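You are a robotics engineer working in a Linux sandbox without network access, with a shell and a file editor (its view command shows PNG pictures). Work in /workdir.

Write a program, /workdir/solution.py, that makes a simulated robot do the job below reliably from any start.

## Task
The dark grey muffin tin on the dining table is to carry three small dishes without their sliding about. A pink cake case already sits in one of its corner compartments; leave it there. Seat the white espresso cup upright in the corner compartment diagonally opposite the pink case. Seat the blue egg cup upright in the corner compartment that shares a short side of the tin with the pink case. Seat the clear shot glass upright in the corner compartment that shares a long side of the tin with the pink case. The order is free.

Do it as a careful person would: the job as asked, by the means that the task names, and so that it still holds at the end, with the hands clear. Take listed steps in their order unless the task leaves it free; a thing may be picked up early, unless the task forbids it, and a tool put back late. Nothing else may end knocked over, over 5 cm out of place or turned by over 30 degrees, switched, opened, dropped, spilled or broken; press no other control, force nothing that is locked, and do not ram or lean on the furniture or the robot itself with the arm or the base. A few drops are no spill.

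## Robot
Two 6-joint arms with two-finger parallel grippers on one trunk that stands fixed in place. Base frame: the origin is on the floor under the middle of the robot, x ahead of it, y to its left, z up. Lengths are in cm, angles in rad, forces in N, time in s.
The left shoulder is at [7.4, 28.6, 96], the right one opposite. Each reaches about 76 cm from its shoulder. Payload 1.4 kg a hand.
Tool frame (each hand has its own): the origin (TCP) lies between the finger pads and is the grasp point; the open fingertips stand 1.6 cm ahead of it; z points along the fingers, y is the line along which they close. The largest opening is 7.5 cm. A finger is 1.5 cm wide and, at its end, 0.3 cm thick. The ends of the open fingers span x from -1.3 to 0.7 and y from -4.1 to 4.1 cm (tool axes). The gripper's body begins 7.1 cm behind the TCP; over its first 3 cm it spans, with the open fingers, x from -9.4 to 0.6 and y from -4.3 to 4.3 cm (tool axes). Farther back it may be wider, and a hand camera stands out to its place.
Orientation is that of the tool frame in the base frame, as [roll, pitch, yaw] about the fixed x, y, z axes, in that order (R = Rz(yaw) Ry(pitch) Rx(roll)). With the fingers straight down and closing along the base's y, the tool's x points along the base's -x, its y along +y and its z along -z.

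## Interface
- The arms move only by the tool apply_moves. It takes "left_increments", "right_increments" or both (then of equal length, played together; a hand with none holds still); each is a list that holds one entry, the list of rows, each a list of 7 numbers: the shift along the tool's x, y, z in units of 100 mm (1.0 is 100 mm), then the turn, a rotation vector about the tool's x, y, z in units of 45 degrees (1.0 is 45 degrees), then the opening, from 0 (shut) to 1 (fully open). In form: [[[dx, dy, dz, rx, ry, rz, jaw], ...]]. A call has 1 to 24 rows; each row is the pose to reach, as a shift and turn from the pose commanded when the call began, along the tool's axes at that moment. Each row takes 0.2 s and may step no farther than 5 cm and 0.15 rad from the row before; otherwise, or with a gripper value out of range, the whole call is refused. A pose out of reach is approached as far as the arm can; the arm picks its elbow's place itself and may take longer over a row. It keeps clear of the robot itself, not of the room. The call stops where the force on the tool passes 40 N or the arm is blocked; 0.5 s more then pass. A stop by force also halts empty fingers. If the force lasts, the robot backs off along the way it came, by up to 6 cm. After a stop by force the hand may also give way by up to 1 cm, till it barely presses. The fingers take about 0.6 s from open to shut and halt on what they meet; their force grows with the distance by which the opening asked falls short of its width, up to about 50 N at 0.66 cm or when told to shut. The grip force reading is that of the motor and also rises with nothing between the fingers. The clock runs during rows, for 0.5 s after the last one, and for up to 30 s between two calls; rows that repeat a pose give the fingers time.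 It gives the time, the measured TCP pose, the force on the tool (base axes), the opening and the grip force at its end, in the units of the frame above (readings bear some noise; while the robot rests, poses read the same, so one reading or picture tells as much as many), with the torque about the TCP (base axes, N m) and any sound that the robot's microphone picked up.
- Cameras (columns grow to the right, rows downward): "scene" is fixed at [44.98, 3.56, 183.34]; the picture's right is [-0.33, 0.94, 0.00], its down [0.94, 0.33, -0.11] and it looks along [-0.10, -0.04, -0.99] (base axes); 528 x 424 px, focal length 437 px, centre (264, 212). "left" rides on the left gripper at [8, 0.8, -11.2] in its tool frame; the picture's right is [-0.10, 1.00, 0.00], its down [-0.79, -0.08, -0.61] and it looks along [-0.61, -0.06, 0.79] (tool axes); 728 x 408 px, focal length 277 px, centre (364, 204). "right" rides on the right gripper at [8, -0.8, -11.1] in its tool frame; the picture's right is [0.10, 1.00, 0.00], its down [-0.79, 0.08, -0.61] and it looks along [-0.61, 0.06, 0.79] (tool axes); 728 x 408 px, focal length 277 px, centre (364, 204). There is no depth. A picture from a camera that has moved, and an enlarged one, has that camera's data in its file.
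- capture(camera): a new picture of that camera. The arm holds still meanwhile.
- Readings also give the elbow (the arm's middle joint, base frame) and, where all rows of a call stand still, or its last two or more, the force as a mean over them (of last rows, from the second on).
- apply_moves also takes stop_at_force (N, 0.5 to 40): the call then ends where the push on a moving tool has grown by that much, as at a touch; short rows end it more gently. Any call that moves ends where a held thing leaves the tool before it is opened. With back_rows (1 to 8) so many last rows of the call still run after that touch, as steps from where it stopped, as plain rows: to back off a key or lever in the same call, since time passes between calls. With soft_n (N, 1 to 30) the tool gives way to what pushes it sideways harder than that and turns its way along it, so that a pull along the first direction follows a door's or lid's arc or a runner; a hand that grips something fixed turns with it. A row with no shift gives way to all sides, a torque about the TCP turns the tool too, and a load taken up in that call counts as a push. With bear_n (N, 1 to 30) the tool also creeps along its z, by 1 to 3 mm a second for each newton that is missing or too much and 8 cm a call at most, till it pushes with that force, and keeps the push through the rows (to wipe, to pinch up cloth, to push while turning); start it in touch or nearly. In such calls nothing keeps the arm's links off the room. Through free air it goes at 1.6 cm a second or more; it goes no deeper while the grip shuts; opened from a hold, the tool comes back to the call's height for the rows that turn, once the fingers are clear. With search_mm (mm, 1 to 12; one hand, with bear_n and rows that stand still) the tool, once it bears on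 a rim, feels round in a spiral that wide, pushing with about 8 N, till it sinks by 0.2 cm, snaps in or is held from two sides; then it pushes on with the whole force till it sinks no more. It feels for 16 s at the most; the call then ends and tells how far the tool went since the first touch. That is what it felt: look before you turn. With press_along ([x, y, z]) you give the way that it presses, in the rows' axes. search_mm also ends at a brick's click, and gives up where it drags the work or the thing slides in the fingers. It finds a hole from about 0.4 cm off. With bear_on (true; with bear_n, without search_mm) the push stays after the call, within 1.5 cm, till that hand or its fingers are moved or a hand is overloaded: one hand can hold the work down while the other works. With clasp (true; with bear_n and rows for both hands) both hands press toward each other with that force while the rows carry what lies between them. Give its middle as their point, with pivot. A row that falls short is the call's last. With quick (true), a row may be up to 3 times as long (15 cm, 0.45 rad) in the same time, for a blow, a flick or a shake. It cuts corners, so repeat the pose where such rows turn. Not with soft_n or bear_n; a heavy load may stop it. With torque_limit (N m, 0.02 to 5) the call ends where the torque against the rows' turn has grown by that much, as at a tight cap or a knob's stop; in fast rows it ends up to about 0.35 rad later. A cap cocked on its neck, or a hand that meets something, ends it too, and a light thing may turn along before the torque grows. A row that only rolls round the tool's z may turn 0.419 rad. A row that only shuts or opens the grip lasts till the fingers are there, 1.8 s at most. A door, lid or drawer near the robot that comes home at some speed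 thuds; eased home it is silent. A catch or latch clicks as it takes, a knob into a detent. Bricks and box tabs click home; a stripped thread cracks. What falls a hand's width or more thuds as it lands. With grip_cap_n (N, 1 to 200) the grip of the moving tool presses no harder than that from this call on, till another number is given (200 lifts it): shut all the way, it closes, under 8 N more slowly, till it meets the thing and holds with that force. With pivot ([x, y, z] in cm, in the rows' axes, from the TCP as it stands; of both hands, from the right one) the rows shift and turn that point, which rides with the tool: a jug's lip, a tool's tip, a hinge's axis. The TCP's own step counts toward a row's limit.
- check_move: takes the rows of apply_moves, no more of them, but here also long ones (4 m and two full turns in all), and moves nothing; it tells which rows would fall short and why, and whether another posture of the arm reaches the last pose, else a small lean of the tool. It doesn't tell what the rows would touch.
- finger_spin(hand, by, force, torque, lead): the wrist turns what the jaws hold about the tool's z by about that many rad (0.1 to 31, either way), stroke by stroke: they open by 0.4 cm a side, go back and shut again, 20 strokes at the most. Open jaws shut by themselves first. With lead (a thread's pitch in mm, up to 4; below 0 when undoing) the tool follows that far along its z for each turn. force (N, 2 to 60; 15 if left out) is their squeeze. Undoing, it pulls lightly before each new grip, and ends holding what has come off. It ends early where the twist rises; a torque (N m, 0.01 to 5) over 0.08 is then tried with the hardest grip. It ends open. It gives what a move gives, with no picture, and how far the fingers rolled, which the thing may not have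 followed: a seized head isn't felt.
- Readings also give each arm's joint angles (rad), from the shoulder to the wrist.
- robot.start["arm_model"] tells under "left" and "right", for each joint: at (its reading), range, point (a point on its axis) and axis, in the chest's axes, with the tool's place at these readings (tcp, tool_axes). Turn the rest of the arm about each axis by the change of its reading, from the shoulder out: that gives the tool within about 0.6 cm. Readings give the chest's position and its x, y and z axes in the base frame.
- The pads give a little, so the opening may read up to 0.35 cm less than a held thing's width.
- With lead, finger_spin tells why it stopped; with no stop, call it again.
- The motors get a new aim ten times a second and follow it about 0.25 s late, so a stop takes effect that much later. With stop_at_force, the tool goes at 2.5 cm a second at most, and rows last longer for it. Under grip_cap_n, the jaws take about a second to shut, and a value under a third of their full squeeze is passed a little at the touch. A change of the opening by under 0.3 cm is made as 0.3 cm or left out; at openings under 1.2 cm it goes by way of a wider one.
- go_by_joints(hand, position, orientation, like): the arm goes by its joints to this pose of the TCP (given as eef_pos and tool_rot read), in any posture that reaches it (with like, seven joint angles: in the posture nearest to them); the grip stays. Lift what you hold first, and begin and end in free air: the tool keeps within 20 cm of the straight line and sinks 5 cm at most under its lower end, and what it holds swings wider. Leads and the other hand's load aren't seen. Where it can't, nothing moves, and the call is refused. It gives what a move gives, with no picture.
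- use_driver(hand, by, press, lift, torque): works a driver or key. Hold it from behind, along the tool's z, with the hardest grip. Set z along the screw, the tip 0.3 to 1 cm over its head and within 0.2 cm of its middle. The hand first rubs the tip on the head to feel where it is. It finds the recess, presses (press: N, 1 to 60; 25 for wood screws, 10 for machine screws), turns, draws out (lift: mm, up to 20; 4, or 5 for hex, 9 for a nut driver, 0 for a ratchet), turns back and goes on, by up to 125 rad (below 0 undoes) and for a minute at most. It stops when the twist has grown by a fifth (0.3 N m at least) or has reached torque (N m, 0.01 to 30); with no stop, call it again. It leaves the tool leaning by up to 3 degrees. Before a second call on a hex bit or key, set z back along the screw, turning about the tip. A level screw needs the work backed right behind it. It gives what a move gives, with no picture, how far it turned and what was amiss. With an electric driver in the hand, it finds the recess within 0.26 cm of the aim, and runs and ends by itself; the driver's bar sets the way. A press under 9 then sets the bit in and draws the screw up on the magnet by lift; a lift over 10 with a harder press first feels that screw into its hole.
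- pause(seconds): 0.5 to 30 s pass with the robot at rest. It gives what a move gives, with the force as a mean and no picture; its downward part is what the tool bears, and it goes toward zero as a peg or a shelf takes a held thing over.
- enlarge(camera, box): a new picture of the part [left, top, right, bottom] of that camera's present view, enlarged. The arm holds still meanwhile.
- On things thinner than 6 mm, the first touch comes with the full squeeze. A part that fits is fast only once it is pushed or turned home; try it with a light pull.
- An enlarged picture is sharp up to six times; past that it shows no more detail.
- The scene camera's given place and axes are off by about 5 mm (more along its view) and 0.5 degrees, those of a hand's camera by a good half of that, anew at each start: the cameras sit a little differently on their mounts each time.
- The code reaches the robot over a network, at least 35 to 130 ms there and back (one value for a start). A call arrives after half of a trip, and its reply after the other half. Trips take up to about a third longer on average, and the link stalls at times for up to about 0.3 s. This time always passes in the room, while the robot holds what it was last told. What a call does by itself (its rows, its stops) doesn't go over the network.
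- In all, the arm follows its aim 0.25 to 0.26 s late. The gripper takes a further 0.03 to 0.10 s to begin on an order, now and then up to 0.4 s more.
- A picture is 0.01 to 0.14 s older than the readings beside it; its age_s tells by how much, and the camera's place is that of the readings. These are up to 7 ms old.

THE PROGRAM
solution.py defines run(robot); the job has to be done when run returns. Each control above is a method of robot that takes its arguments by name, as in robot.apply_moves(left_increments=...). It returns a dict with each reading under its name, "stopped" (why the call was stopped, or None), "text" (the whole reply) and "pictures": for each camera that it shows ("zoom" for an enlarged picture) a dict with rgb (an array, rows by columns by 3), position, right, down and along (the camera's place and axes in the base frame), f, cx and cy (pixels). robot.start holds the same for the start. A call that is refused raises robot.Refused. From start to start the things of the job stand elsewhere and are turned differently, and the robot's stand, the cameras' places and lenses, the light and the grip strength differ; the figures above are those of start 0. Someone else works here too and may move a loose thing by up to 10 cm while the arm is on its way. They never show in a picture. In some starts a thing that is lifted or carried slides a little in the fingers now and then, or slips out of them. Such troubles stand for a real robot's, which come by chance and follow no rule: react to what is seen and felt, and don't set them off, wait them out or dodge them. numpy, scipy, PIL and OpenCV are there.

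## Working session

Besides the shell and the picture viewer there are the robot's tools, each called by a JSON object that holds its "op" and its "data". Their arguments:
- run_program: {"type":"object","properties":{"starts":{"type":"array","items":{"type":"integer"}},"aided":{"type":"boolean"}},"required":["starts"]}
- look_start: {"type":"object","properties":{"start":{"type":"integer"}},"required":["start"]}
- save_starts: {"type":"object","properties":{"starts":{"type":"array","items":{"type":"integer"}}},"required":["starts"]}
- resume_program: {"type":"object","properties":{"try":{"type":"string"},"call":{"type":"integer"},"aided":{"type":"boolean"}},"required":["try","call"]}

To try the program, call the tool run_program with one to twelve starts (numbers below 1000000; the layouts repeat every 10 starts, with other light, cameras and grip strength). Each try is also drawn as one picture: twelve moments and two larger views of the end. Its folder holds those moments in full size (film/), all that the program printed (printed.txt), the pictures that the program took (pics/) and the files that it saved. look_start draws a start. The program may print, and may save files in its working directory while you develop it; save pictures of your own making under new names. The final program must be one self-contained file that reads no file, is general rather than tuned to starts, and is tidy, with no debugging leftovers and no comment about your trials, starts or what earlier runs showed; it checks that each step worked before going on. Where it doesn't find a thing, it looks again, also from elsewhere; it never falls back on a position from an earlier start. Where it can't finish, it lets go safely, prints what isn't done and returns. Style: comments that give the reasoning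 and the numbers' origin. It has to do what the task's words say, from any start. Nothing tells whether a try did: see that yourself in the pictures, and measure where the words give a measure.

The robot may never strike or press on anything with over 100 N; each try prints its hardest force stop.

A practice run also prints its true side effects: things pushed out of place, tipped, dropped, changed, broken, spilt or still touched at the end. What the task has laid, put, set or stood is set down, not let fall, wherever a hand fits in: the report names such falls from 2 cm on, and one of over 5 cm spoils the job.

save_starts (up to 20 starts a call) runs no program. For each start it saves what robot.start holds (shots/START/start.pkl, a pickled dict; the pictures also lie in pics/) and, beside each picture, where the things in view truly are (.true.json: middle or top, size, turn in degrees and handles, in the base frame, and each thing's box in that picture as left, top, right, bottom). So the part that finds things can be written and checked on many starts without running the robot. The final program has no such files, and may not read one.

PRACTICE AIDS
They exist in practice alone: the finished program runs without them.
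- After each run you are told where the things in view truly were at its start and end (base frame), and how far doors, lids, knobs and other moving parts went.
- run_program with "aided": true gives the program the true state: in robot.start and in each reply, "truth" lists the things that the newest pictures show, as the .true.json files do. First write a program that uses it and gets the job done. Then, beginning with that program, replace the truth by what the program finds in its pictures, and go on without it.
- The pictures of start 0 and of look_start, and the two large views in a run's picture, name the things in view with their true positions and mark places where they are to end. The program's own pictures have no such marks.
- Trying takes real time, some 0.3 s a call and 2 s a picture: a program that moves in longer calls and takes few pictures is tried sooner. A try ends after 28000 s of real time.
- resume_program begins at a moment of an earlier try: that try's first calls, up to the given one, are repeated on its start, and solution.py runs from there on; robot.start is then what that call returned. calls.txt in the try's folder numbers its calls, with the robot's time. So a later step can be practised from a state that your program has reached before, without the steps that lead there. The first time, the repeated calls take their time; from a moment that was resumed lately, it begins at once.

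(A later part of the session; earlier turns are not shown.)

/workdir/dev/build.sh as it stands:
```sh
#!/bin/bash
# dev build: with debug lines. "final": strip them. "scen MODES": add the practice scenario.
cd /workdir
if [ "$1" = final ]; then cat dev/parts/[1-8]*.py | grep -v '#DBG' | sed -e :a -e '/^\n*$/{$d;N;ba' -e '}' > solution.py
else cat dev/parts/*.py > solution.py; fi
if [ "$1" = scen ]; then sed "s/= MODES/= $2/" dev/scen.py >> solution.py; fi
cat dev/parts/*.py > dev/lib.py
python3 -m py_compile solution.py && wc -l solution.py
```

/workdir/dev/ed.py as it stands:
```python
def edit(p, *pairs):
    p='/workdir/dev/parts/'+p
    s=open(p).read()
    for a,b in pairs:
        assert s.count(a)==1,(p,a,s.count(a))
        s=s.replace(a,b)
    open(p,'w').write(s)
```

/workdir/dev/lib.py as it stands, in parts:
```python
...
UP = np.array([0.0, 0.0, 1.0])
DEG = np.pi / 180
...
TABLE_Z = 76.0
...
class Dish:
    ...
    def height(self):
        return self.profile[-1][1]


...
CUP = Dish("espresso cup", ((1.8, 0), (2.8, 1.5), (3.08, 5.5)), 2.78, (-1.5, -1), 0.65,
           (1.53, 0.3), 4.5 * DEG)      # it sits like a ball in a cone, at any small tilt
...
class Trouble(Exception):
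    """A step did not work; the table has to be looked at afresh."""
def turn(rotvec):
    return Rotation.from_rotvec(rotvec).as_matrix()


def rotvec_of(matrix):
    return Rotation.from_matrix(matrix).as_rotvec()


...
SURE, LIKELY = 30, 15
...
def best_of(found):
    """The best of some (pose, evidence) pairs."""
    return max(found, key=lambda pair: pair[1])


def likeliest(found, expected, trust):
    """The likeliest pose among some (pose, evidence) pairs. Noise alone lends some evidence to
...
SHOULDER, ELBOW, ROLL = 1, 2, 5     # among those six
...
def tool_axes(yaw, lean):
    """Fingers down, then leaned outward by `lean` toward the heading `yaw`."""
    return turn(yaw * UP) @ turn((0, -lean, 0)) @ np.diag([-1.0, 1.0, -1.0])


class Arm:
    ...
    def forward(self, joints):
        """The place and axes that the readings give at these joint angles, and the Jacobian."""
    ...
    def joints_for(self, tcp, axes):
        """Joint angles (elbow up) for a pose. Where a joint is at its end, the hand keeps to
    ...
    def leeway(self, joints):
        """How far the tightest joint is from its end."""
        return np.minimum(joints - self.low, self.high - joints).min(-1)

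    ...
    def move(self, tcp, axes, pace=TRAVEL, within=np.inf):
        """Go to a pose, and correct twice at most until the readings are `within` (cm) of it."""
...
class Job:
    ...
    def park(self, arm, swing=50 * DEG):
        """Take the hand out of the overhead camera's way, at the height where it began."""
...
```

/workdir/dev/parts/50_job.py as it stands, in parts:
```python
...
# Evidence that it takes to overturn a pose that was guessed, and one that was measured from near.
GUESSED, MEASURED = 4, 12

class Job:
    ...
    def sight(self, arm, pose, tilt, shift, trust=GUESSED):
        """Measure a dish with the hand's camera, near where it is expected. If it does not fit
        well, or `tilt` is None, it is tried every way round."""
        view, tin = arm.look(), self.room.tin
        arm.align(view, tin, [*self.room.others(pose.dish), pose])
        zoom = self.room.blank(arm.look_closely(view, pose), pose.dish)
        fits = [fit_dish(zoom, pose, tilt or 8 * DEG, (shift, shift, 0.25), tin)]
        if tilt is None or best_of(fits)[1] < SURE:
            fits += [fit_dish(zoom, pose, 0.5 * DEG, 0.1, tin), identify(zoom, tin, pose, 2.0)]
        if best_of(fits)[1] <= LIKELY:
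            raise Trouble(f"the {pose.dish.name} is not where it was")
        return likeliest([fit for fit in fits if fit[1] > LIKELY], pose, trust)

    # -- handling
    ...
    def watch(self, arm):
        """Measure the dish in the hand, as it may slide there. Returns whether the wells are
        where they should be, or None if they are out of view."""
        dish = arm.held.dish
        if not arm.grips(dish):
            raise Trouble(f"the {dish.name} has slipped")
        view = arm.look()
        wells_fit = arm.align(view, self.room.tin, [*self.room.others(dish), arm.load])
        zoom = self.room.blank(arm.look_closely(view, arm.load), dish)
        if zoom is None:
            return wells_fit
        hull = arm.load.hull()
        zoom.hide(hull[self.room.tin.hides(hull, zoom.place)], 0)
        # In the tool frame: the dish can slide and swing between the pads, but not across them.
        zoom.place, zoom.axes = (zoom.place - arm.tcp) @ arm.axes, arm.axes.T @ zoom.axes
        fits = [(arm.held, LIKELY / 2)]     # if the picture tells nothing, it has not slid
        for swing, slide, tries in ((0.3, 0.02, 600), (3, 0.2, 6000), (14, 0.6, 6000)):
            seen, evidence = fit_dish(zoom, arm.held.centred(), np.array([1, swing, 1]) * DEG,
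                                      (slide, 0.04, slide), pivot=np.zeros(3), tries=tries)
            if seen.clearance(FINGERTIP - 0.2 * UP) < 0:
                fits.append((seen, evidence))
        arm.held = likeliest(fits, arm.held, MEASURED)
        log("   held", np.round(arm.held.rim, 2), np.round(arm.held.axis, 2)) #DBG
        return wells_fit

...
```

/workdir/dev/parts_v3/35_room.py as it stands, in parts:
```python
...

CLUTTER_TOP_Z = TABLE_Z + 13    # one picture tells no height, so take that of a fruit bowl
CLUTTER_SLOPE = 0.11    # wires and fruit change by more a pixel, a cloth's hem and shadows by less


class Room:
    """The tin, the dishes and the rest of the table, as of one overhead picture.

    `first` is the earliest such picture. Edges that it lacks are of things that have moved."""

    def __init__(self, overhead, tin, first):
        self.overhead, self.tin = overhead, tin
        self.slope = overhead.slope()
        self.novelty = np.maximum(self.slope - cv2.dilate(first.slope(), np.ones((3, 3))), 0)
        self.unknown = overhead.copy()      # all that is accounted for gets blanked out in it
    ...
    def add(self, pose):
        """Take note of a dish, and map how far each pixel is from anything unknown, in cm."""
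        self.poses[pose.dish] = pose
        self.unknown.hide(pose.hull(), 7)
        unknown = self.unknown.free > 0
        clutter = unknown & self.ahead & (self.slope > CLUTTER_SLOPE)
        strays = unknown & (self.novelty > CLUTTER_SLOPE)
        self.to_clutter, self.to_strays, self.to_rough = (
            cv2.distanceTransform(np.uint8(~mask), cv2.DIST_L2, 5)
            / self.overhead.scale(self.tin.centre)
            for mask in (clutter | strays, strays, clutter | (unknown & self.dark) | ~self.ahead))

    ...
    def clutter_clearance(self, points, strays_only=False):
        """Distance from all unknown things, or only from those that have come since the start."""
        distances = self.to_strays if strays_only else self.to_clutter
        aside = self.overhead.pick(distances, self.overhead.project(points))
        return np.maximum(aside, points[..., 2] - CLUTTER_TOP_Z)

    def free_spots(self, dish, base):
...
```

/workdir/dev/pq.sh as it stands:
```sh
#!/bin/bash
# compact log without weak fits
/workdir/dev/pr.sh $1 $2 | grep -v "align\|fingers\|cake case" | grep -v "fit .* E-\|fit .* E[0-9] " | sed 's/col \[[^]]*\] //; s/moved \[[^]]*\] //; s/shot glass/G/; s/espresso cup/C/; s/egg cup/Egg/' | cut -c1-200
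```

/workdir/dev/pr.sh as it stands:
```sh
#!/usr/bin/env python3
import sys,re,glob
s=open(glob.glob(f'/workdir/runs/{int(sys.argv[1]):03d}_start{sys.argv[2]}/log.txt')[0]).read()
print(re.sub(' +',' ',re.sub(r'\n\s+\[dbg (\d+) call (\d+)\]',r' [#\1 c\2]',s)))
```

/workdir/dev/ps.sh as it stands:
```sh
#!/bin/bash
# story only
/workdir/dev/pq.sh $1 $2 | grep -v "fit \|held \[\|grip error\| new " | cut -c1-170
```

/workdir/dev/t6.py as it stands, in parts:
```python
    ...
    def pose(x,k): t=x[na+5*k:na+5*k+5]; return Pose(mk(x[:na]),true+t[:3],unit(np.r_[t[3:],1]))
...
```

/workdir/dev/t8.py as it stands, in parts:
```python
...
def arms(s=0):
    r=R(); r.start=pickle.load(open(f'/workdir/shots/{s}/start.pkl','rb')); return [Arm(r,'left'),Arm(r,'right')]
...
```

View /workdir/v/a.png

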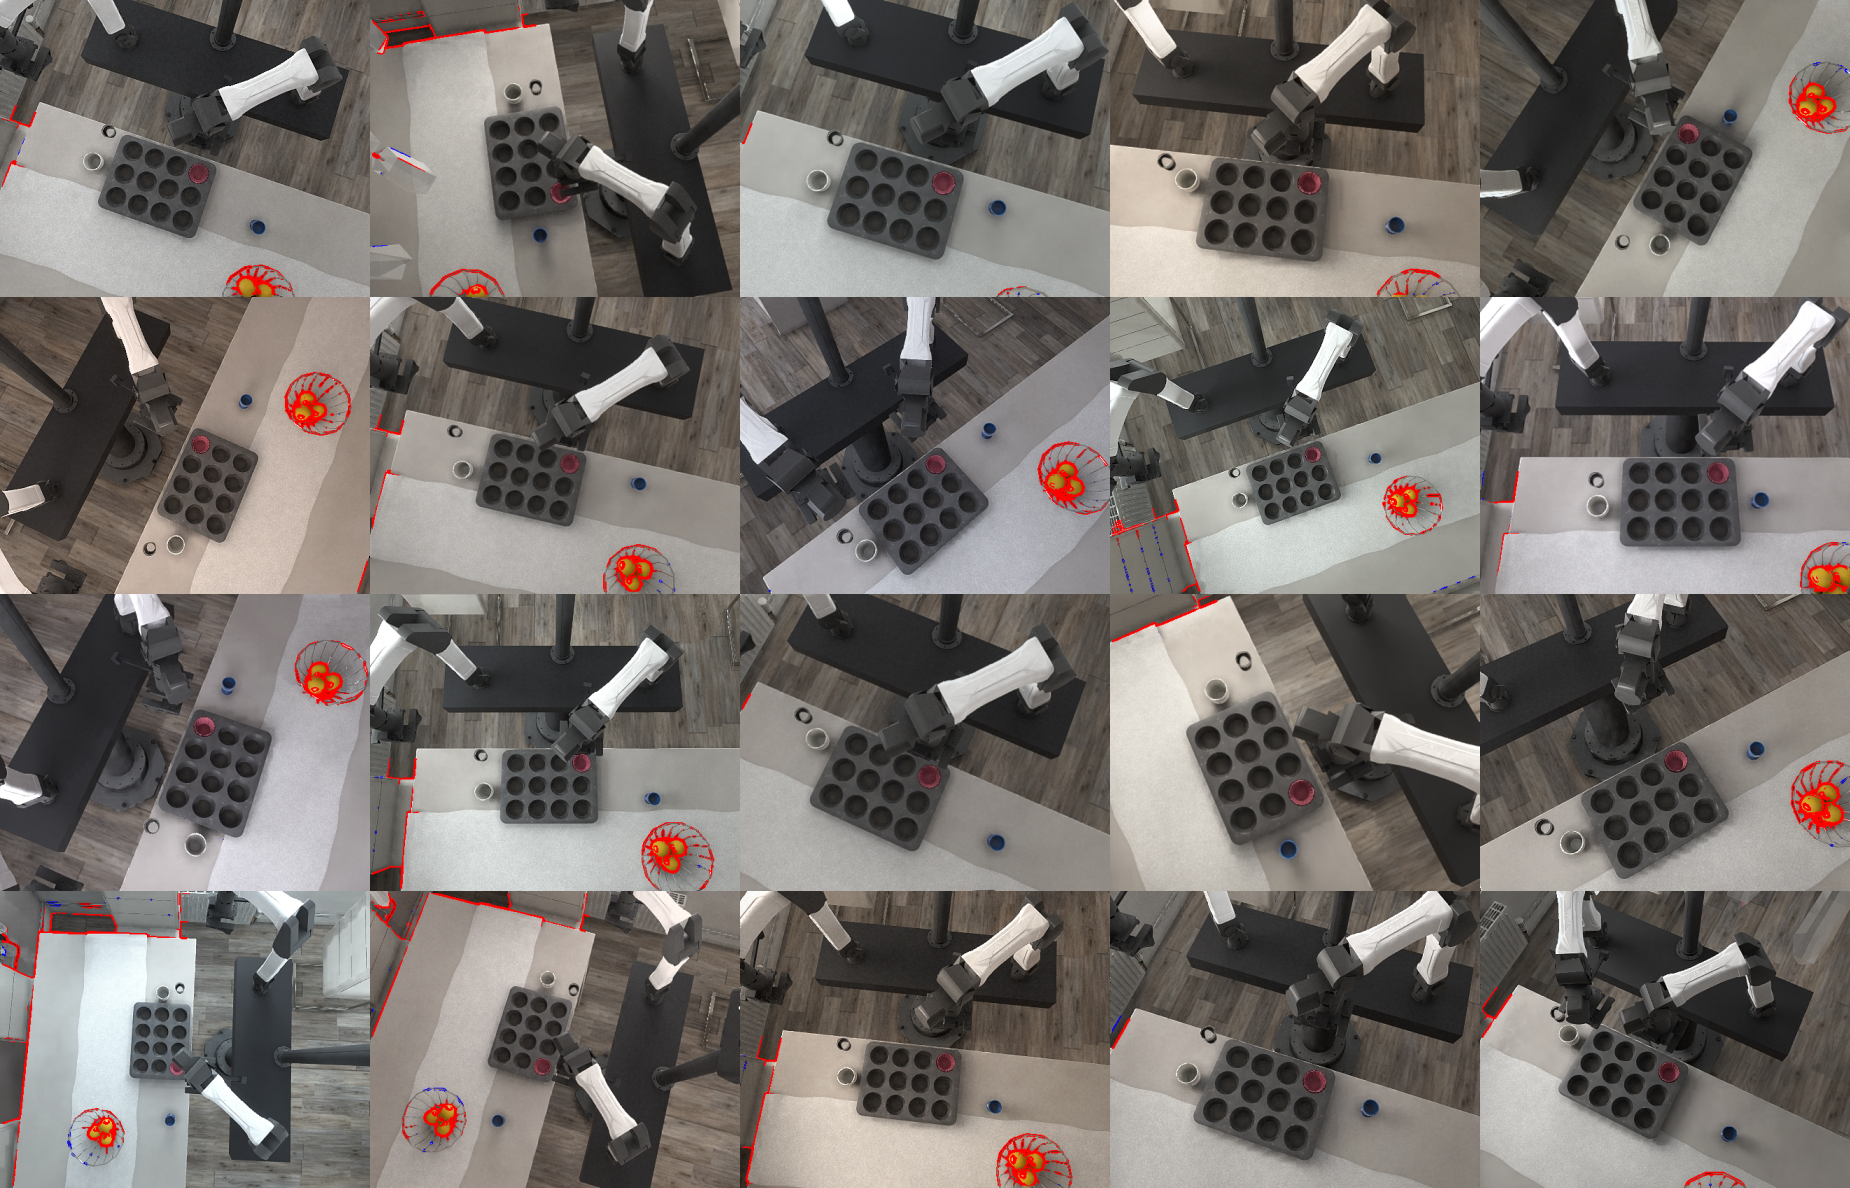

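```bash
cd /workdir/dev && cat > /tmp/e4.py <<'EOF'
import sys; sys.path.insert(0,'/workdir/dev')
from ed import edit
edit('35_room.py',
("""CLUTTER_TOP_Z = TABLE_Z + 13    # one picture tells no height, so take that of a fruit bowl
""","""# One picture tells no height. Take that of a fruit bowl, or of a dish for what has newly come.
CLUTTER_TOP_Z, STRAY_TOP_Z = TABLE_Z + 13, TABLE_Z + 2 * CUP.radius
"""),
('''class Room:
''','''def without_specks(mask):
    """A mask of edge pixels, less those with few others within 8 cm. Even the outline of a dish
    has over 100 pixels; a shadow that falls on a cloth's hem makes fewer."""
    return mask & (cv2.boxFilter(np.float32(mask), -1, (61, 61), normalize=False) > 80)


class Room:
'''),
("""        clutter = unknown & self.ahead & (self.slope > CLUTTER_SLOPE)
        strays = unknown & (self.novelty > CLUTTER_SLOPE)
""","""        clutter = without_specks(unknown & self.ahead & (self.slope > CLUTTER_SLOPE))
        strays = without_specks(unknown & (self.novelty > CLUTTER_SLOPE))
"""),
("        return np.maximum(aside, points[..., 2] - CLUTTER_TOP_Z)\n",
 "        return np.maximum(aside, points[..., 2] - (STRAY_TOP_Z if strays_only else CLUTTER_TOP_Z))\n"))
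edit('50_job.py',
("GUESSED, MEASURED = 4, 12","GUESSED, MEASURED = 4, 14"),
("""        if best_of(fits)[1] <= LIKELY:
            raise Trouble(f"the {pose.dish.name} is not where it was")
        return likeliest([fit for fit in fits if fit[1] > LIKELY], pose, trust)
""","""        fits = [fit for fit in fits if fit[1] > LIKELY]
        if not fits:
            raise Trouble(f"the {pose.dish.name} is not where it was")
        # The dish is still about, but an unclear picture need not tell better where it is.
        return likeliest([(pose, trust), *fits], pose, trust)
"""),
("fits = [(arm.held, LIKELY / 2)]     # if","fits = [(arm.held, MEASURED / 2)]   # if"))
EOF
python3 /tmp/e4.py && ./build.sh scen "['tin']"; awk 'length>100 && !/#DBG/' parts/[1-8]*.py; cd ..; dev/pq.sh 23 54 | grep -B14 "TROUBLE the G is not where it was" | cut -c1-150;  dev/pq.sh 23 57 | grep -B14 "TROUBLE the G is not where it was" | cut -c1-150; dev/pq.sh 23 54 | grep -B32 "TROUBLE the C is not where it was" | tail -34 | cut -c1-150
```

```text
1877 solution.py
 fit G E20 0.82 at [1.04 0.06 1.36] tilt 125 hd -179 [#99 c147]
 fit G E21 0.79 at [-0.78 0.07 3.48] tilt 127 hd -179 [#100 c147]
 held [-1.2 0.04 -0.23] [-0.81 -0.01 -0.58]
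 TRUTH G [36.0, -17.0, 79.2] tilt 2 c148
 touch right [ 35.6 -16.5 80.6] miss [0.36 0.08 0.44] gap 4.42 elbow 2.53
 fit G E14 0.47 at [-1.68 -0.04 4.2 ] tilt 135 hd 179 [#103 c150]
 held [-1.2 0.04 -0.23] [-0.81 -0.01 -0.58]
 down [0.44 0.1 0.19]
 TRUTH Egg [52.3, 6.9, 79.0] tilt 0 c151
 TRUTH Egg [52.3, 6.9, 78.9] tilt 0 c152
 TRUTH G [36.0, -17.0, 79.2] tilt 0 c152
 move right [ 34.6 -21.2 84.4] miss [-0.08 -0.06 -0.11] gap 5.83 elbow 2.47
 fit G E11 0.52 at [ 34.28 -18.27 80.01] tilt 100 hd 153 [#107 c156]
 fit G E12 0.43 at [ 38.09 -16.13 79.05] tilt 72 hd -149 [#108 c156]
TROUBLE the G is not where it was
 held [-0.86 0.02 -0.15] [-0.88 -0.01 -0.47]
 TRUTH G [45.4, -17.0, 80.2] tilt 2 c147
 move right [ 46. -16.6 82.1] miss [-0.08 -0.07 -0.01] gap 4.42 elbow 2.42
 fit G E11 0.55 at [ 0.07 -0.11 2.81] tilt 117 hd 179 [#118 c149]
 held [-0.86 0.02 -0.15] [-0.88 -0.01 -0.47]
 TRUTH G [45.9, -17.2, 79.3] tilt 3 c150
 touch right [ 46. -16.6 80.9] miss [-0. 0.16 0.35] gap 4.42 elbow 2.41
 held [-0.86 0.02 -0.15] [-0.88 -0.01 -0.47]
 down [-0.03 0.22 0.07]
 TRUTH G [45.9, -17.3, 79.3] tilt 3 c153
 TRUTH G [46.0, -17.2, 79.2] tilt 0 c154
 move right [ 43.4 -21. 84.1] miss [0.13 0.18 0.16] gap 6.03 elbow 2.46
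 fit G E11 0.50 at [ 46.1 -16.07 79.46] tilt 0 hd -104 [#124 c158]
 fit G E12 0.51 at [ 45.38 -16.89 79.33] tilt 180 hd -143 [#125 c158]
TROUBLE the G is not where it was
--
 PLAN stage 0 cost 30.8 goal [ 52.3 -16.1 79.9] tilt 0 right grip [-1.3 -0. -0.7] pitch 64 z [ 0.63 0.63 -0.44] y [-0.71 0.7 -0.01] gap 7.4
 TRUTH C [49.4, -23.6, 85.7] tilt 48 c229
 TRUTH C [51.7, -17.4, 84.9] tilt 9 c230
 move right [ 52.3 -16.1 86.8] miss [-0.28 -0.11 -0.67] gap 6.1 elbow 2.19
 fit C E25 0.81 at [1.17 0.03 0.49] tilt 108 hd -179 [#167 c232]
 fit C E25 0.81 at [1.17 0.03 0.48] tilt 109 hd -179 [#168 c232]
 held [-1.44 -0. -0.38] [-0.95 -0.01 -0.32]
 TRUTH C [52.0, -16.9, 82.7] tilt 9 c233
 move right [ 52.6 -15.8 84.3] miss [-0.39 -0.05 -0.32] gap 6.1 elbow 2.19
 TRUTH C [52.3, -16.8, 82.9] tilt 8 c234
 move right [ 52.6 -15.8 84.3] miss [-0.12 -0.02 -0.08] gap 6.1 elbow 2.19
 fit C E22 0.77 at [1.17 0.03 0.49] tilt 109 hd -179 [#171 c236]
 fit C E23 0.77 at [1.16 0.03 0.48] tilt 109 hd -179 [#172 c236]
 held [-1.44 0. -0.42] [-0.95 -0.01 -0.33]
 TRUTH C [52.4, -16.8, 80.8] tilt 9 c237
 move right [ 52.6 -15.8 82.3] miss [-0.12 -0.12 -0.29] gap 6.1 elbow 2.19
 TRUTH C [52.8, -16.7, 81.3] tilt 8 c238
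 move right [ 52.6 -15.8 82.3] miss [0.24 0.01 0.28] gap 6.1 elbow 2.18
 TRUTH C [52.6, -16.7, 81.2] tilt 9 c239
 move right [ 52.6 -15.8 82.3] miss [0.06 0.04 0.09] gap 6.1 elbow 2.18
 fit C E11 0.58 at [1.16 0.04 0.47] tilt 109 hd -180 [#175 c241]
 held [-1.44 0.03 -0.42] [-0.95 -0. -0.32]
 TRUTH C [52.5, -16.8, 79.8] tilt 9 c242
 TRUTH Egg [52.3, 7.1, 78.9] tilt 0 c242
 TRUTH G [36.2, -17.0, 79.2] tilt 0 c242
 TRUTH muffin tin [44.0, -4.9, 77.7] tilt 0 c242
 touch right [ 52.6 -15.8 81.1] miss [-0.03 -0.06 0.04] gap 6.1 elbow 2.18
 held [-1.44 0.03 -0.42] [-0.95 -0. -0.32]
 down [-0.08 -0.09 0.07]
 TRUTH G [36.1, -17.0, 79.2] tilt 0 c245
 move right [ 49.1 -19.7 84.1] miss [0.47 0.05 0.66] gap 7.4 elbow 2.35
 fit C E11 0.46 at [ 52.46 -16.04 79.87] tilt 8 hd 39 [#183 c250]
TROUBLE the C is not where it was
```

{"op": "run_program", "data": {"starts": [60,61,62,63,65,69], "aided": true}}

```text
start 60: the program ran to its end; ended at 987 s after 1049 calls; force stops 0; side effects: shot glass tipped; picture: runs/029_start60/film.png
truly, at the start (base frame, cm): espresso cup middle [48.4, -28.3, 78.8], turned -71.0 degrees; muffin tin top [57.3, -17.0, 76.5], turned -90.0 degrees; egg cup middle [51.1, 31.4, 78.4], turned -68.0 degrees; muffin tin top [57.3, 7.0, 76.5], turned -90.0 degrees; shot glass middle [36.9, -27.0, 78.8], turned 161.0 degrees; muffin tin top [40.7, -17.0, 76.4], turned -90.0 degrees; cake case middle [40.7, 7.0, 78.1], turned -90.0 degrees; muffin tin middle [49.0, -5.0, 77.7], turned -90.0 degrees
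truly, at the end (base frame, cm): espresso cup middle [57.2, -17.0, 79.9], turned -53.0 degrees; muffin tin top [57.2, -17.0, 76.5], turned -90.0 degrees; egg cup middle [57.3, 6.8, 78.9], turned -144.0 degrees; muffin tin top [57.2, 7.0, 76.5], turned -90.0 degrees; shot glass middle [32.3, -17.7, 1.9], turned -175.0 degrees; muffin tin top [40.6, -17.0, 76.4], turned -90.0 degrees
Starting afresh, as the egg cup is not where it was.
Starting afresh, as SCEN let go.
Starting afresh, as SCEN let go.
Starting afresh, as the shot glass is not where it was sought.
Starting afresh, as SCEN let go.
Starting afresh, as the shot glass is not where it was sought.
Starting afresh, as the shot glass is not where it was sought.
Starting afresh, as the shot glass is not where it was sought.
Starting afresh, as the shot glass is not where it was sought.
Starting afresh, as the shot glass is not where it was sought.
Not done: the shot glass was not seen upright in its compartment.

start 61: the program ran to its end; ended at 305 s after 231 calls; force stops 0; side effects: none; picture: runs/029_start61/film.png
truly, at the start (base frame, cm): espresso cup middle [46.0, -29.0, 78.8], turned -90.0 degrees; muffin tin top [52.3, -17.0, 76.5], turned -90.0 degrees; egg cup middle [44.1, 19.1, 78.4], turned 95.0 degrees; muffin tin top [52.3, 7.0, 76.5], turned -90.0 degrees; shot glass middle [38.1, -30.1, 78.8], turned -90.0 degrees; muffin tin top [35.7, -17.0, 76.4], turned -90.0 degrees; cake case middle [35.7, 7.0, 78.1], turned -90.0 degrees; muffin tin middle [44.0, -5.0, 77.7], turned -90.0 degrees
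truly, at the end (base frame, cm): espresso cup middle [52.3, -17.0, 79.9], turned -90.0 degrees; muffin tin top [52.3, -17.0, 76.5], turned -90.0 degrees; egg cup middle [52.4, 7.0, 78.9], turned 66.0 degrees; muffin tin top [52.3, 7.0, 76.5], turned -90.0 degrees; shot glass middle [36.0, -16.9, 79.2], turned -12.0 degrees; muffin tin top [35.7, -17.0, 76.4], turned -90.0 degrees
Starting afresh, as SCEN let go.
Starting afresh, as the shot glass is not where it was.
Starting afresh, as SCEN let go.
Starting afresh, as SCEN let go.
Starting afresh, as the arm falls short.

start 62: the program ran to its end; ended at 365 s after 241 calls; force stops 0; side effects: none; picture: runs/029_start62/film.png
truly, at the start (base frame, cm): espresso cup middle [49.5, -27.2, 78.8], turned -7.0 degrees; muffin tin top [57.3, -17.0, 76.5], turned -90.0 degrees; egg cup middle [54.2, 25.1, 78.4], turned 67.0 degrees; muffin tin top [57.3, 7.0, 76.5], turned -90.0 degrees; shot glass middle [38.2, -30.4, 78.8], turned 142.0 degrees; muffin tin top [40.7, -17.0, 76.4], turned -90.0 degrees; cake case middle [40.7, 7.0, 78.1], turned -90.0 degrees; muffin tin middle [49.0, -5.0, 77.7], turned -90.0 degrees
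truly, at the end (base frame, cm): espresso cup middle [57.4, -16.9, 79.9], turned 48.0 degrees; muffin tin top [57.4, -17.0, 76.5], turned -90.0 degrees; egg cup middle [57.5, 6.9, 78.9], turned -87.0 degrees; muffin tin top [57.3, 7.0, 76.5], turned -90.0 degrees; shot glass middle [40.7, -16.8, 79.2], turned 166.0 degrees; muffin tin top [40.7, -17.0, 76.4], turned -90.0 degrees
Starting afresh, as stopped in row 7 (left hand): the held thing left the tool; the commanded pose is now the measured one.
Starting afresh, as the shot glass is not where it was.
Starting afresh, as SCEN let go.
Starting afresh, as SCEN let go.

start 63: the program ran to its end; ended at 297 s after 212 calls; force stops 0; side effects: none; picture: runs/029_start63/film.png
truly, at the start (base frame, cm): espresso cup middle [50.4, -28.3, 78.8], turned 94.0 degrees; muffin tin top [57.3, -17.0, 76.5], turned -90.0 degrees; egg cup middle [43.2, 24.0, 78.4], turned -103.0 degrees; muffin tin top [57.3, 7.0, 76.5], turned -90.0 degrees; shot glass middle [36.9, -27.9, 78.8], turned -173.0 degrees; muffin tin top [40.7, -17.0, 76.4], turned -90.0 degrees; cake case middle [40.7, 7.0, 78.1], turned -90.0 degrees; muffin tin middle [49.0, -5.0, 77.7], turned -90.0 degrees
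truly, at the end (base frame, cm): espresso cup middle [57.3, -16.9, 79.9], turned 87.0 degrees; muffin tin top [57.3, -17.0, 76.5], turned -90.0 degrees; egg cup middle [57.4, 7.0, 78.9], turned -116.0 degrees; muffin tin top [57.3, 7.0, 76.5], turned -90.0 degrees; shot glass middle [41.0, -16.9, 79.2], turned -87.0 degrees; muffin tin top [40.7, -17.0, 76.4], turned -90.0 degrees
Starting afresh, as SCEN let go.
Starting afresh, as SCEN let go.
Starting afresh, as SCEN let go.

start 65: the program ran to its end; ended at 494 s after 312 calls; force stops 0; side effects: shot glass tipped; picture: runs/029_start65/film.png
truly, at the start (base frame, cm): espresso cup middle [39.0, -23.0, 78.8], turned 85.0 degrees; muffin tin top [52.3, -12.0, 76.5], turned -90.0 degrees; egg cup middle [45.1, 36.9, 78.4], turned -1.0 degrees; muffin tin top [52.3, 12.0, 76.5], turned -90.0 degrees; shot glass middle [34.2, -30.4, 78.8], turned -87.0 degrees; muffin tin top [35.7, -12.0, 76.4], turned -90.0 degrees; cake case middle [35.7, 12.0, 78.1], turned -90.0 degrees; muffin tin middle [44.0, 0.0, 77.7], turned -90.0 degrees
truly, at the end (base frame, cm): espresso cup middle [52.3, -11.8, 79.9], turned 72.0 degrees; muffin tin top [52.4, -11.8, 76.5], turned -89.0 degrees; egg cup middle [52.1, 12.0, 78.9], turned -45.0 degrees; muffin tin top [52.1, 12.2, 76.5], turned -89.0 degrees; shot glass middle [36.1, -11.7, 79.8], turned -34.0 degrees
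Starting afresh, as SCEN let go.
Starting afresh, as SCEN let go.
Starting afresh, as the hand does not settle on its place.
Starting afresh, as SCEN let go.
Starting afresh, as the fingers cannot get at the shot glass.
Starting afresh, as the hand does not settle on its place.
Starting afresh, as the hand does not settle on its place.
Starting afresh, as the hand does not settle on its place.
Starting afresh, as the hand does not settle on its place.
Not done: the shot glass was not seen upright in its compartment.

start 69: the program ran to its end; ended at 294 s after 224 calls; force stops 0; side effects: none; picture: runs/029_start69/film.png
truly, at the start (base frame, cm): espresso cup middle [48.8, -26.9, 78.8], turned 90.0 degrees; muffin tin top [57.3, -17.0, 76.5], turned -90.0 degrees; egg cup middle [42.7, 30.1, 78.4], turned -47.0 degrees; muffin tin top [57.3, 7.0, 76.5], turned -90.0 degrees; shot glass middle [41.2, -29.7, 78.8], turned -95.0 degrees; muffin tin top [40.7, -17.0, 76.4], turned -90.0 degrees; cake case middle [40.7, 7.0, 78.1], turned -90.0 degrees; muffin tin middle [49.0, -5.0, 77.7], turned -90.0 degrees
truly, at the end (base frame, cm): espresso cup middle [57.3, -17.0, 79.9], turned 39.0 degrees; muffin tin top [57.3, -17.0, 76.5], turned -90.0 degrees; egg cup middle [57.4, 6.8, 78.9], turned -54.0 degrees; muffin tin top [57.3, 7.0, 76.5], turned -90.0 degrees; shot glass middle [40.6, -17.1, 79.2], turned -46.0 degrees; muffin tin top [40.6, -17.0, 76.4], turned -90.0 degrees
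Starting afresh, as the egg cup is not where it was.
Starting afresh, as SCEN let go.
Starting afresh, as SCEN let go.
Starting afresh, as SCEN let go.
```

```bash
cd /workdir; dev/ps.sh 29 60 | grep -A14 "SCEN tin G" | cut -c1-150; echo ======; dev/ps.sh 29 61 | grep -B22 -A8 "falls short" | cut -c1-170; echo =====; dev/pq.sh 29 65 | sed -n '/SCEN tin G/,/SCEN tin C/p' | cut -c1-170 | head -90
```

```text
SCEN tin G at [ 39.2 -22. 83.4] tilt 4 way 24
 TRUTH G [39.7, -21.9, 84.0] tilt 4 c66
 move right [ 39.4 -22. 85.9] miss [ 0.05 -0.05 -0.09] gap 4.34 elbow 1.50
 TRUTH G [39.7, -21.9, 83.7] tilt 4 c67
 move right [ 39.4 -22. 85.5] miss [0.13 0.01 0.01] gap 4.34 elbow 1.51
 TRUTH G [38.6, -23.5, 81.8] tilt 15 c68
TROUBLE SCEN let go
 TRUTH G [21.1, -23.5, 14.2] tilt 36 c69
 TEXT heard: thud
 move right [ 39.8 -21.8 91.5] miss [-0.17 -0.01 -0.13] gap 7.5 elbow 1.33
 TRUTH G [32.3, -17.7, 1.9] tilt 85 c70
 move right [ 23.4 -50.7 98. ] miss [ 0.02 -0.06 0.12] gap 7.5 elbow 1.88
 TRUTH G [32.3, -17.8, 1.9] tilt 85 c71
SURVEY tin [48.61 -5.14 79.35] [-0.001 1. 0. ]
 TRUTH G [32.3, -17.7, 1.9] tilt 85 c72
======
 move right [ 30.3 -37.6 83.6] miss [ 0.01 -0.12 0.01] gap 6.14 elbow 2.13
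 move right [ 30.3 -36.1 81.2] miss [-0.03 0.09 -0.04] gap 6.14 elbow 2.23
 move right [ 30.6 -34.5 78.5] miss [-0.1 0.04 -0.14] gap 6.14 elbow 2.29
 gap 4.42
 PLAN stage 0 cost 1.9 goal [ 35.8 -16.1 79.2] tilt 0 right grip [-0.8 0. -0.4] pitch 55 z [ 0.71 -0.41 -0.58] y [0.5 0.87 0. ] gap 5.9
 TRUTH G [30.9, -33.6, 84.3] tilt 85 c199
 move right [ 30.6 -34.4 85. ] miss [-0.05 0.04 -0.14] gap 4.42 elbow 2.23
 PLAN stage 0 cost 2.1 goal [ 35.8 -16.1 79.2] tilt 0 right grip [-0.9 0. -0.4] pitch 55 z [ 0.71 -0.41 -0.57] y [ 0.5 0.87 -0.01] gap 5.8
 TRUTH G [30.4, -30.0, 85.3] tilt 59 c202
 TRUTH G [33.2, -25.8, 86.1] tilt 31 c203
 TRUTH G [35.2, -16.8, 85.3] tilt 0 c204
 move right [ 35.6 -16. 87.2] miss [-0.2 0.12 -0.15] gap 4.42 elbow 2.38
 TRUTH G [35.6, -16.8, 82.9] tilt 1 c207
 move right [ 35.6 -16. 84.6] miss [ 0.1 -0.03 0.09] gap 4.42 elbow 2.43
 TRUTH G [35.5, -16.9, 80.3] tilt 1 c210
 move right [ 35.6 -16. 82. ] miss [-0.02 -0.02 0.13] gap 4.42 elbow 2.47
 TRUTH G [35.5, -16.9, 80.2] tilt 1 c211
 TRUTH G [35.9, -16.9, 79.2] tilt 2 c213
 touch right [ 35.6 -16. 80.7] miss [0.29 0.07 0.41] gap 4.42 elbow 2.50
 down [0.33 0.03 0.19]
 TRUTH G [35.9, -16.9, 79.3] tilt 3 c216
 TRUTH G [36.0, -16.9, 79.2] tilt 0 c217
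TROUBLE the arm falls short
 move right [ 23.4 -50.7 98. ] miss [ 0.19 -0.12 -0.01] gap 5.82 elbow 1.89
SURVEY tin [44.12 -4.07 79.35] [0. 1. 0.]
 HINTS G [([36.2, -16.1, 79.1], 2, 34)] [#168 c224]
ADVANCE G
 move right [ 34.4 -16.9 89.9] miss [ 0.17 -0.03 0.27] gap 5.82 elbow 1.99
 move right [ 23.4 -50.7 98. ] miss [ 0.14 -0.03 0.03] gap 5.82 elbow 1.89
SURVEY tin [44.12 -4.08 79.35] [0. 1. 0.]

=====
SCEN tin G at [38.2 -8.4 83.8] tilt 24 way -78
 TRUTH G [37.5, -20.5, 86.8] tilt 11 c57
 TRUTH G [37.8, -8.1, 86.9] tilt 23 c58
 move right [38.4 -9.5 88.8] miss [-0. 0.2 -0.01] gap 4.37 elbow 1.65
 TRUTH G [37.6, -8.2, 83.9] tilt 23 c59
 move right [38.4 -9.5 85.7] miss [-0.1 -0.05 -0.04] gap 4.37 elbow 1.73
 TRUTH G [36.1, -11.7, 79.8] tilt 120 c60
TROUBLE SCEN let go
 move right [ 38.8 -11.9 91.2] miss [-0.18 -0.04 -0.15] gap 7.49 elbow 1.60
 move right [ 23.3 -50.7 98. ] miss [ 0.12 -0.23 0.23] gap 7.49 elbow 1.91
SURVEY tin [44.28 -0.47 79.35] [-0.007 1. 0. ]
 fit Egg E73 0.89 at [52.57 11.65 79.05] tilt 2 hd -61 [#34 c65]
 fit C E112 0.92 at [ 39.44 -23.53 79.02] tilt 0 hd 82 [#35 c66]
 new [([37.0, -12.0], 12.5), ([34.0, -10.0], 5.9), ([38.0, -8.0], 3.5), ([38.0, -16.0], 3.5), ([41.0, -13.0], 3.0), ([34.0, -15.0], 2.9), ([35.0, -7.0], 0.7), ([42.0, -9.
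 fit G E31 0.84 at [ 36.75 -12.29 81.08] tilt 128 hd -140 [#37 c68]
 fit G E17 0.56 at [ 36.59 -12.55 81.21] tilt 151 hd 92 [#38 c68]
 HINTS C [([39.3, -23.6, 78.8], 0, 112)]
 HINTS G [([36.3, -12.4, 79.8], 128, 31), ([37.8, -10.0, 82.2], 24, 0)] [#39 c68]
ADVANCE G
 move right [ 34.7 -13.3 90.6] miss [ 0.06 -0.06 0.1 ] gap 7.49 elbow 1.81
 fit G E33 0.75 at [ 36.74 -11.95 79.67] tilt 130 hd -138 [#41 c71]
 fit G E16 0.49 at [ 36.54 -12.16 80. ] tilt 128 hd -140 [#42 c71]
 fit G E39 0.84 at [ 36.39 -12.27 80.09] tilt 120 hd -138 [#43 c71]
 fit G E35 0.76 at [ 36.77 -11.93 79.63] tilt 131 hd -138 [#44 c71]
 fit G E20 0.53 at [ 36.39 -12.29 79.66] tilt 161 hd -130 [#45 c71]
 fit G E17 0.55 at [ 36.75 -12.17 79.05] tilt 71 hd 39 [#46 c71]
 fit G E12 0.45 at [ 36.9 -11.99 78.61] tilt 107 hd 39 [#47 c71]
 fit G E15 0.53 at [ 36.44 -12.51 79.75] tilt 67 hd 37 [#48 c71]
 PLAN stage 2 cost 6.8 goal [ 41.6 -39.8 78. ] tilt 85 right grip [2.4 0. 1.4] pitch -115 z [ 0.07 0.06 -1. ] y [-0.67 0.74 0. ] gap 5.4
 move right [ 35.9 -12.7 86.3] miss [-0.22 0.1 -0.02] gap 7.49 elbow 1.76
 fit G E40 0.87 at [ 36.43 -12.25 80.06] tilt 120 hd -138 [#50 c75]
 grip error [ 0.17 0.23 -6. ]
 move right [ 36.1 -12.5 83.3] miss [ 0. -0.15 0.03] gap 5.45 elbow 1.80
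 fit G E39 0.87 at [ 36.46 -12.4 80.04] tilt 120 hd -138 [#52 c78]
 grip error [ 0.05 0.08 -3.06]
 move right [ 36.3 -12.5 80.3] miss [-0.16 -0.09 0.78] gap 5.45 elbow 1.80
 move right [ 36.3 -12.5 80.3] miss [-0.12 -0.12 0.74] gap 5.42 elbow 1.81
 move right [ 36.3 -12.5 80.3] miss [-0.1 -0.15 0.69] gap 5.42 elbow 1.80
 fit G E40 0.89 at [ 36.42 -12.39 79.96] tilt 119 hd -138 [#54 c83]
 grip error [ 0.08 0.01 -0.8 ]
 move right [ 36.3 -12.5 80.2] miss [-0.06 -0.12 0.79] gap 5.42 elbow 1.79
 TRUTH Egg [52.4, 11.9, 79.0] tilt 0 c85
 move right [ 36.3 -12.5 80.2] miss [-0.12 -0.13 0.78] gap 5.42 elbow 1.80
 move right [ 36.3 -12.5 80.2] miss [-0.17 -0.07 0.77] gap 5.42 elbow 1.80
 fit G E39 0.88 at [ 36.36 -12.34 79.98] tilt 119 hd -138 [#56 c88]
 grip error [ 0.09 0.01 -0.79]
 move right [ 36.2 -12.4 80.2] miss [-0.09 -0.13 0.77] gap 5.42 elbow 1.80
 TRUTH Egg [52.4, 11.9, 78.9] tilt 0 c90
 move right [ 36.2 -12.4 80.2] miss [-0.09 -0.14 0.76] gap 5.42 elbow 1.80
 move right [ 36.2 -12.4 80.2] miss [-0.1 -0.15 0.76] gap 5.42 elbow 1.81
 fit G E40 0.87 at [ 36.38 -12.37 79.99] tilt 119 hd -138 [#58 c93]
 grip error [ 0.1 0.02 -0.79]
TROUBLE the hand does not settle on its place
 move right [ 35.8 -12.9 87. ] miss [-0.32 0.06 -0.67] gap 5.45 elbow 1.74
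 move right [ 23.3 -50.7 98. ] miss [ 0.12 0.47 -0.42] gap 7.49 elbow 1.94
SURVEY tin [44.28 -0.46 79.35] [-0.009 1. 0. ]
 fit Egg E76 0.88 at [52.59 11.5 79.1 ] tilt 1 hd 122 [#59 c98]
 fit C E114 0.91 at [ 39.45 -23.52 79.02] tilt 0 hd 89 [#60 c99]
 fit G E27 0.75 at [ 36.58 -12.21 80.16] tilt 121 hd -137 [#61 c100]
 new [([37.0, -12.0], 12.3), ([34.0, -10.0], 5.4), ([38.0, -8.0], 3.4), ([38.0, -16.0], 3.4), ([41.0, -13.0], 2.9), ([34.0, -15.0], 2.7), ([35.0, -7.0], 0.7), ([42.0, -9.
 fit G E31 0.83 at [ 36.76 -12.28 81.11] tilt 129 hd -140 [#62 c101]
 fit G E11 0.45 at [ 36.32 -12.73 80.44] tilt 141 hd 82 [#63 c101]
 HINTS C [([39.3, -23.6, 78.8], 0, 114)]
 HINTS G [([36.3, -12.4, 79.7], 129, 31), ([36.4, -12.2, 79.7], 121, 27)] [#64 c101]
ADVANCE C
 move right [ 37.5 -23.9 89.6] miss [ 0.07 -0.04 -0.98] gap 7.49 elbow 1.90
 fit C E87 0.88 at [ 39.46 -23.47 78.82] tilt 0 hd -3 [#66 c104]
 PLAN stage 0 cost 0.4 goal [ 52.7 -12.4 79.9] tilt 0 right grip [-0.3 0. -0.6] pitch 20 z [ 0.33 0.09 -0.94] y [-0.26 0.97 0. ] gap 7.7
 move right [ 37.4 -24. 86.4] miss [-0.02 0.04 -0.15] gap 7.49 elbow 2.17
 fit C E73 0.90 at [ 39.51 -23.45 78.79] tilt 0 hd -27 [#68 c108]
 grip error [ 0.19 0.03 -5.82]
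 move right [ 38.4 -23.8 83.6] miss [-0.13 -0.05 -0.35] gap 7.49 elbow 2.19
 fit C E65 0.84 at [ 39.5 -23.46 78.8 ] tilt 0 hd -18 [#70 c111]
 grip error [ 0.24 0.03 -2.7 ]
 move right [ 39.4 -23.5 80.8] miss [-0.36 -0.1 -0.25] gap 7.49 elbow 2.18
 move right [ 39.4 -23.5 80.8] miss [-0.01 0.11 0. ] gap 7.49 elbow 2.19
 fit C E61 0.81 at [ 39.49 -23.47 78.85] tilt 0 hd -44 [#72 c115]
 grip error [0.03 0.13 0.03]
 TRUTH C [38.9, -22.9, 78.8] tilt 0 c116
 gap 5.81
 PLAN stage 0 cost 0.2 goal [ 52.7 -12.4 79.9] tilt 0 right grip [-0.4 0. -0.7] pitch 20 z [ 0.34 0.09 -0.94] y [-0.26 0.97 0. ] gap 7.7
 TRUTH C [38.7, -22.9, 83.4] tilt 0 c117
 move right [ 39.4 -23.3 85.6] miss [-0.17 -0.1 -0.1 ] gap 5.81 elbow 2.12
SCEN tin C at [ 46.3 -17.3 83.5] tilt 7 way -79
```

```bash
cd /workdir && sed -n '213,222p' runs/029_start61/calls.txt; cat > solution.py <<'EOF'
import numpy as np
def run(robot):
    print(robot.start["text"])
    rows=[[0,0,-0.1*k,0,0,0,0.78] for k in range(1,7)]
    print(robot.check_move(right_increments=[rows])["text"])
    print(robot.apply_moves(right_increments=[rows])["text"])
EOF
```

```text
213 282.5 s apply_moves
214 282.6 s capture
215 282.8 s enlarge
216 284.4 s apply_moves
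217 285.8 s apply_moves
218 287.9 s apply_moves
219 288.7 s apply_moves
220 293.2 s apply_moves
221 293.3 s capture
222 293.9 s enlarge
```

{"op": "resume_program", "data": {"try": "029_start61", "call": 217, "aided": true}}

```text
start 61: the program ran to its end; ended at 288 s after 2 calls; force stops 0; side effects: none; picture: runs/030_start61/film.png
truly, at the start (base frame, cm): espresso cup middle [46.0, -29.0, 78.8], turned -90.0 degrees; muffin tin top [52.3, -17.0, 76.5], turned -90.0 degrees; egg cup middle [44.1, 19.1, 78.4], turned 95.0 degrees; muffin tin top [52.3, 7.0, 76.5], turned -90.0 degrees; shot glass middle [38.1, -30.1, 78.8], turned -90.0 degrees; muffin tin top [35.7, -17.0, 76.4], turned -90.0 degrees; cake case middle [35.7, 7.0, 78.1], turned -90.0 degrees; muffin tin middle [44.0, -5.0, 77.7], turned -90.0 degrees
truly, at the end (base frame, cm): espresso cup middle [52.3, -17.0, 79.9], turned -90.0 degrees; muffin tin top [52.3, -17.0, 76.5], turned -90.0 degrees; egg cup middle [52.4, 7.0, 78.9], turned 66.0 degrees; muffin tin top [52.3, 7.0, 76.5], turned -90.0 degrees; shot glass middle [36.0, -16.9, 79.2], turned -12.0 degrees; muffin tin top [35.7, -17.0, 76.4], turned -90.0 degrees; muffin tin middle [44.0, -5.0, 77.7], turned -90.0 degrees; cake case middle [35.6, 7.0, 78.3], turned -90.0 degrees
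time: 285.8
left_eef_pos: [22.33, 50.61, 98.53]
left_tool_rot: [3.07, 0.3, -2.749]
left_force: [0.2, 0.5, -0.9]
left_mean force: [0.39, 0.37, -0.02]
left_moment: [0.0, 0.01, 0.02]
left_finger_gap: 7.5
left_grip_force: 0.1
left_joint angles: [-0.873, -0.162, 0.0, 1.946, 1.059, 1.497, -0.459]
left_elbow: [4.6, 28.3, 122.09]
right_eef_pos: [35.29, -16.14, 81.14]
right_tool_rot: [3.053, 0.982, 2.574]
right_force: [0.8, 1.8, -1.6]
right_mean force: [1.2, 1.23, -1.63]
right_moment: [0.01, -0.02, 0.02]
right_finger_gap: 5.82
right_grip_force: 0.0
right_joint angles: [0.78, 0.272, 0.0, 2.508, -0.094, 2.478, 1.073]
right_elbow: [12.5, -23.6, 121.41]
right joints allow a turn about the tool's z of: [0.873, -3.316]
chest position: [0.01, -0.01, 96.0]
chest axes: [[1.0, 0.0, 0.0], [0.0, 1.0, 0.0], [0.0, 0.0, 1.0]]
right hand would fall short: row 6 (row 6: the arm would meet the robot's body; short by 0.6 cm and 0.0 rad; no clear posture reaches the last pose from here; it does with the tool turned by [-0.122, 0.087, -0.209] rad about the base axes)
time: 287.6
left_eef_pos: [22.33, 50.61, 98.53]
left_tool_rot: [3.07, 0.3, -2.749]
left_force: [1.3, -0.2, 0.3]
left_moment: [0.02, 0.03, -0.03]
left_finger_gap: 7.5
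left_grip_force: 0.0
left_joint angles: [-0.873, -0.162, 0.0, 1.946, 1.059, 1.497, -0.459]
left_elbow: [4.6, 28.3, 122.09]
right_eef_pos: [31.15, -14.4, 83.67]
right_tool_rot: [3.077, 0.972, 2.593]
right_force: [1.3, -1.2, -2.6]
right_moment: [0.09, 0.03, 0.02]
right_finger_gap: 5.82
right_grip_force: 0.1
right_joint angles: [0.939, 0.162, 0.0, 2.456, 0.29, 2.525, 1.332]
right_elbow: [9.68, -25.0, 122.11]
right hand out of reach, approached as far as the arm can: row 6 (row 6: the arm would meet the robot's body; short by 0.5 cm and 0.0 rad)
right joints allow a turn about the tool's z of: [0.698, 0.0]
chest position: [0.01, -0.01, 96.0]
chest axes: [[1.0, 0.0, 0.0], [0.0, 1.0, 0.0], [0.0, 0.0, 1.0]]
```

```bash
cd /workdir && dev/build.sh >/dev/null && cat >> solution.py <<'EOF'


def run(robot):
    import json
    rng = np.random.default_rng(1)
    job = Job(robot)
    for arm in job.arms:
        job.park(arm)
    for arm in job.arms[::-1]:
        s = np.sign(arm.base[1])
        arm.move(np.array([38, s * 22, 98.0]), tool_axes(0, 20 * DEG))
        n = 0
        while n < 450:
            tcp = np.array([rng.uniform(24, 40), s * rng.uniform(-15, 48), rng.uniform(78, 92)])
            axes = tool_axes(rng.uniform(-1.6, 1.6), rng.uniform(10, 65) * DEG) @ turn(rng.normal() * 0.35 * UP)
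            arm.high[ELBOW] = 3.02
            q = arm.joints_for(tcp, axes)
            if not arm.leeway(q) > 0.01:
                continue
            n += 1
            P, R, _ = arm.forward(np.linspace(arm.commanded, q, 13)[1:])
            start, A, _ = arm.forward(arm.commanded)
            rows = np.column_stack([(P - start) @ A / 10, rotvec_of(A.T @ R) / (np.pi / 4), np.ones(12)]).tolist()
            try:
                text = robot.check_move(**{arm.side + "_increments": [rows]})["text"]
            except robot.Refused as e:
                text = "REFUSED " + str(e)
            with open("samples.jsonl", "a") as f:
                print(json.dumps([arm.side, tcp.tolist(), axes.tolist(), q.tolist(), text]), file=f)
        job.park(arm)
EOF
```

```text
(no output)
```

{"op": "resume_program", "data": {"try": "029_start61", "call": 0, "aided": true}}

```text
refused: call: 1 to 231 in that try
```

{"op": "run_program", "data": {"starts": [1], "aided": true}}

```text
start 1: the program ran to its end; ended at 121 s after 905 calls; force stops 0; side effects: none; picture: runs/031_start1/film.png
truly, at the start (base frame, cm): espresso cup middle [46.0, -29.0, 78.8], turned -90.0 degrees; muffin tin top [52.3, -17.0, 76.5], turned -90.0 degrees; egg cup middle [44.1, 19.1, 78.4], turned 95.0 degrees; muffin tin top [52.3, 7.0, 76.5], turned -90.0 degrees; shot glass middle [38.1, -30.1, 78.8], turned -90.0 degrees; muffin tin top [35.7, -17.0, 76.4], turned -90.0 degrees; cake case middle [35.7, 7.0, 78.1], turned -90.0 degrees; muffin tin middle [44.0, -5.0, 77.7], turned -90.0 degrees
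truly, at the end (base frame, cm): espresso cup middle [46.0, -29.0, 78.8], turned -90.0 degrees; muffin tin top [52.3, -17.0, 76.5], turned -90.0 degrees; egg cup middle [44.1, 19.1, 78.4], turned 95.0 degrees; muffin tin top [52.3, 7.0, 76.5], turned -90.0 degrees; shot glass middle [38.1, -30.1, 78.8], turned -90.0 degrees; muffin tin top [35.7, -17.0, 76.4], turned -90.0 degrees
```

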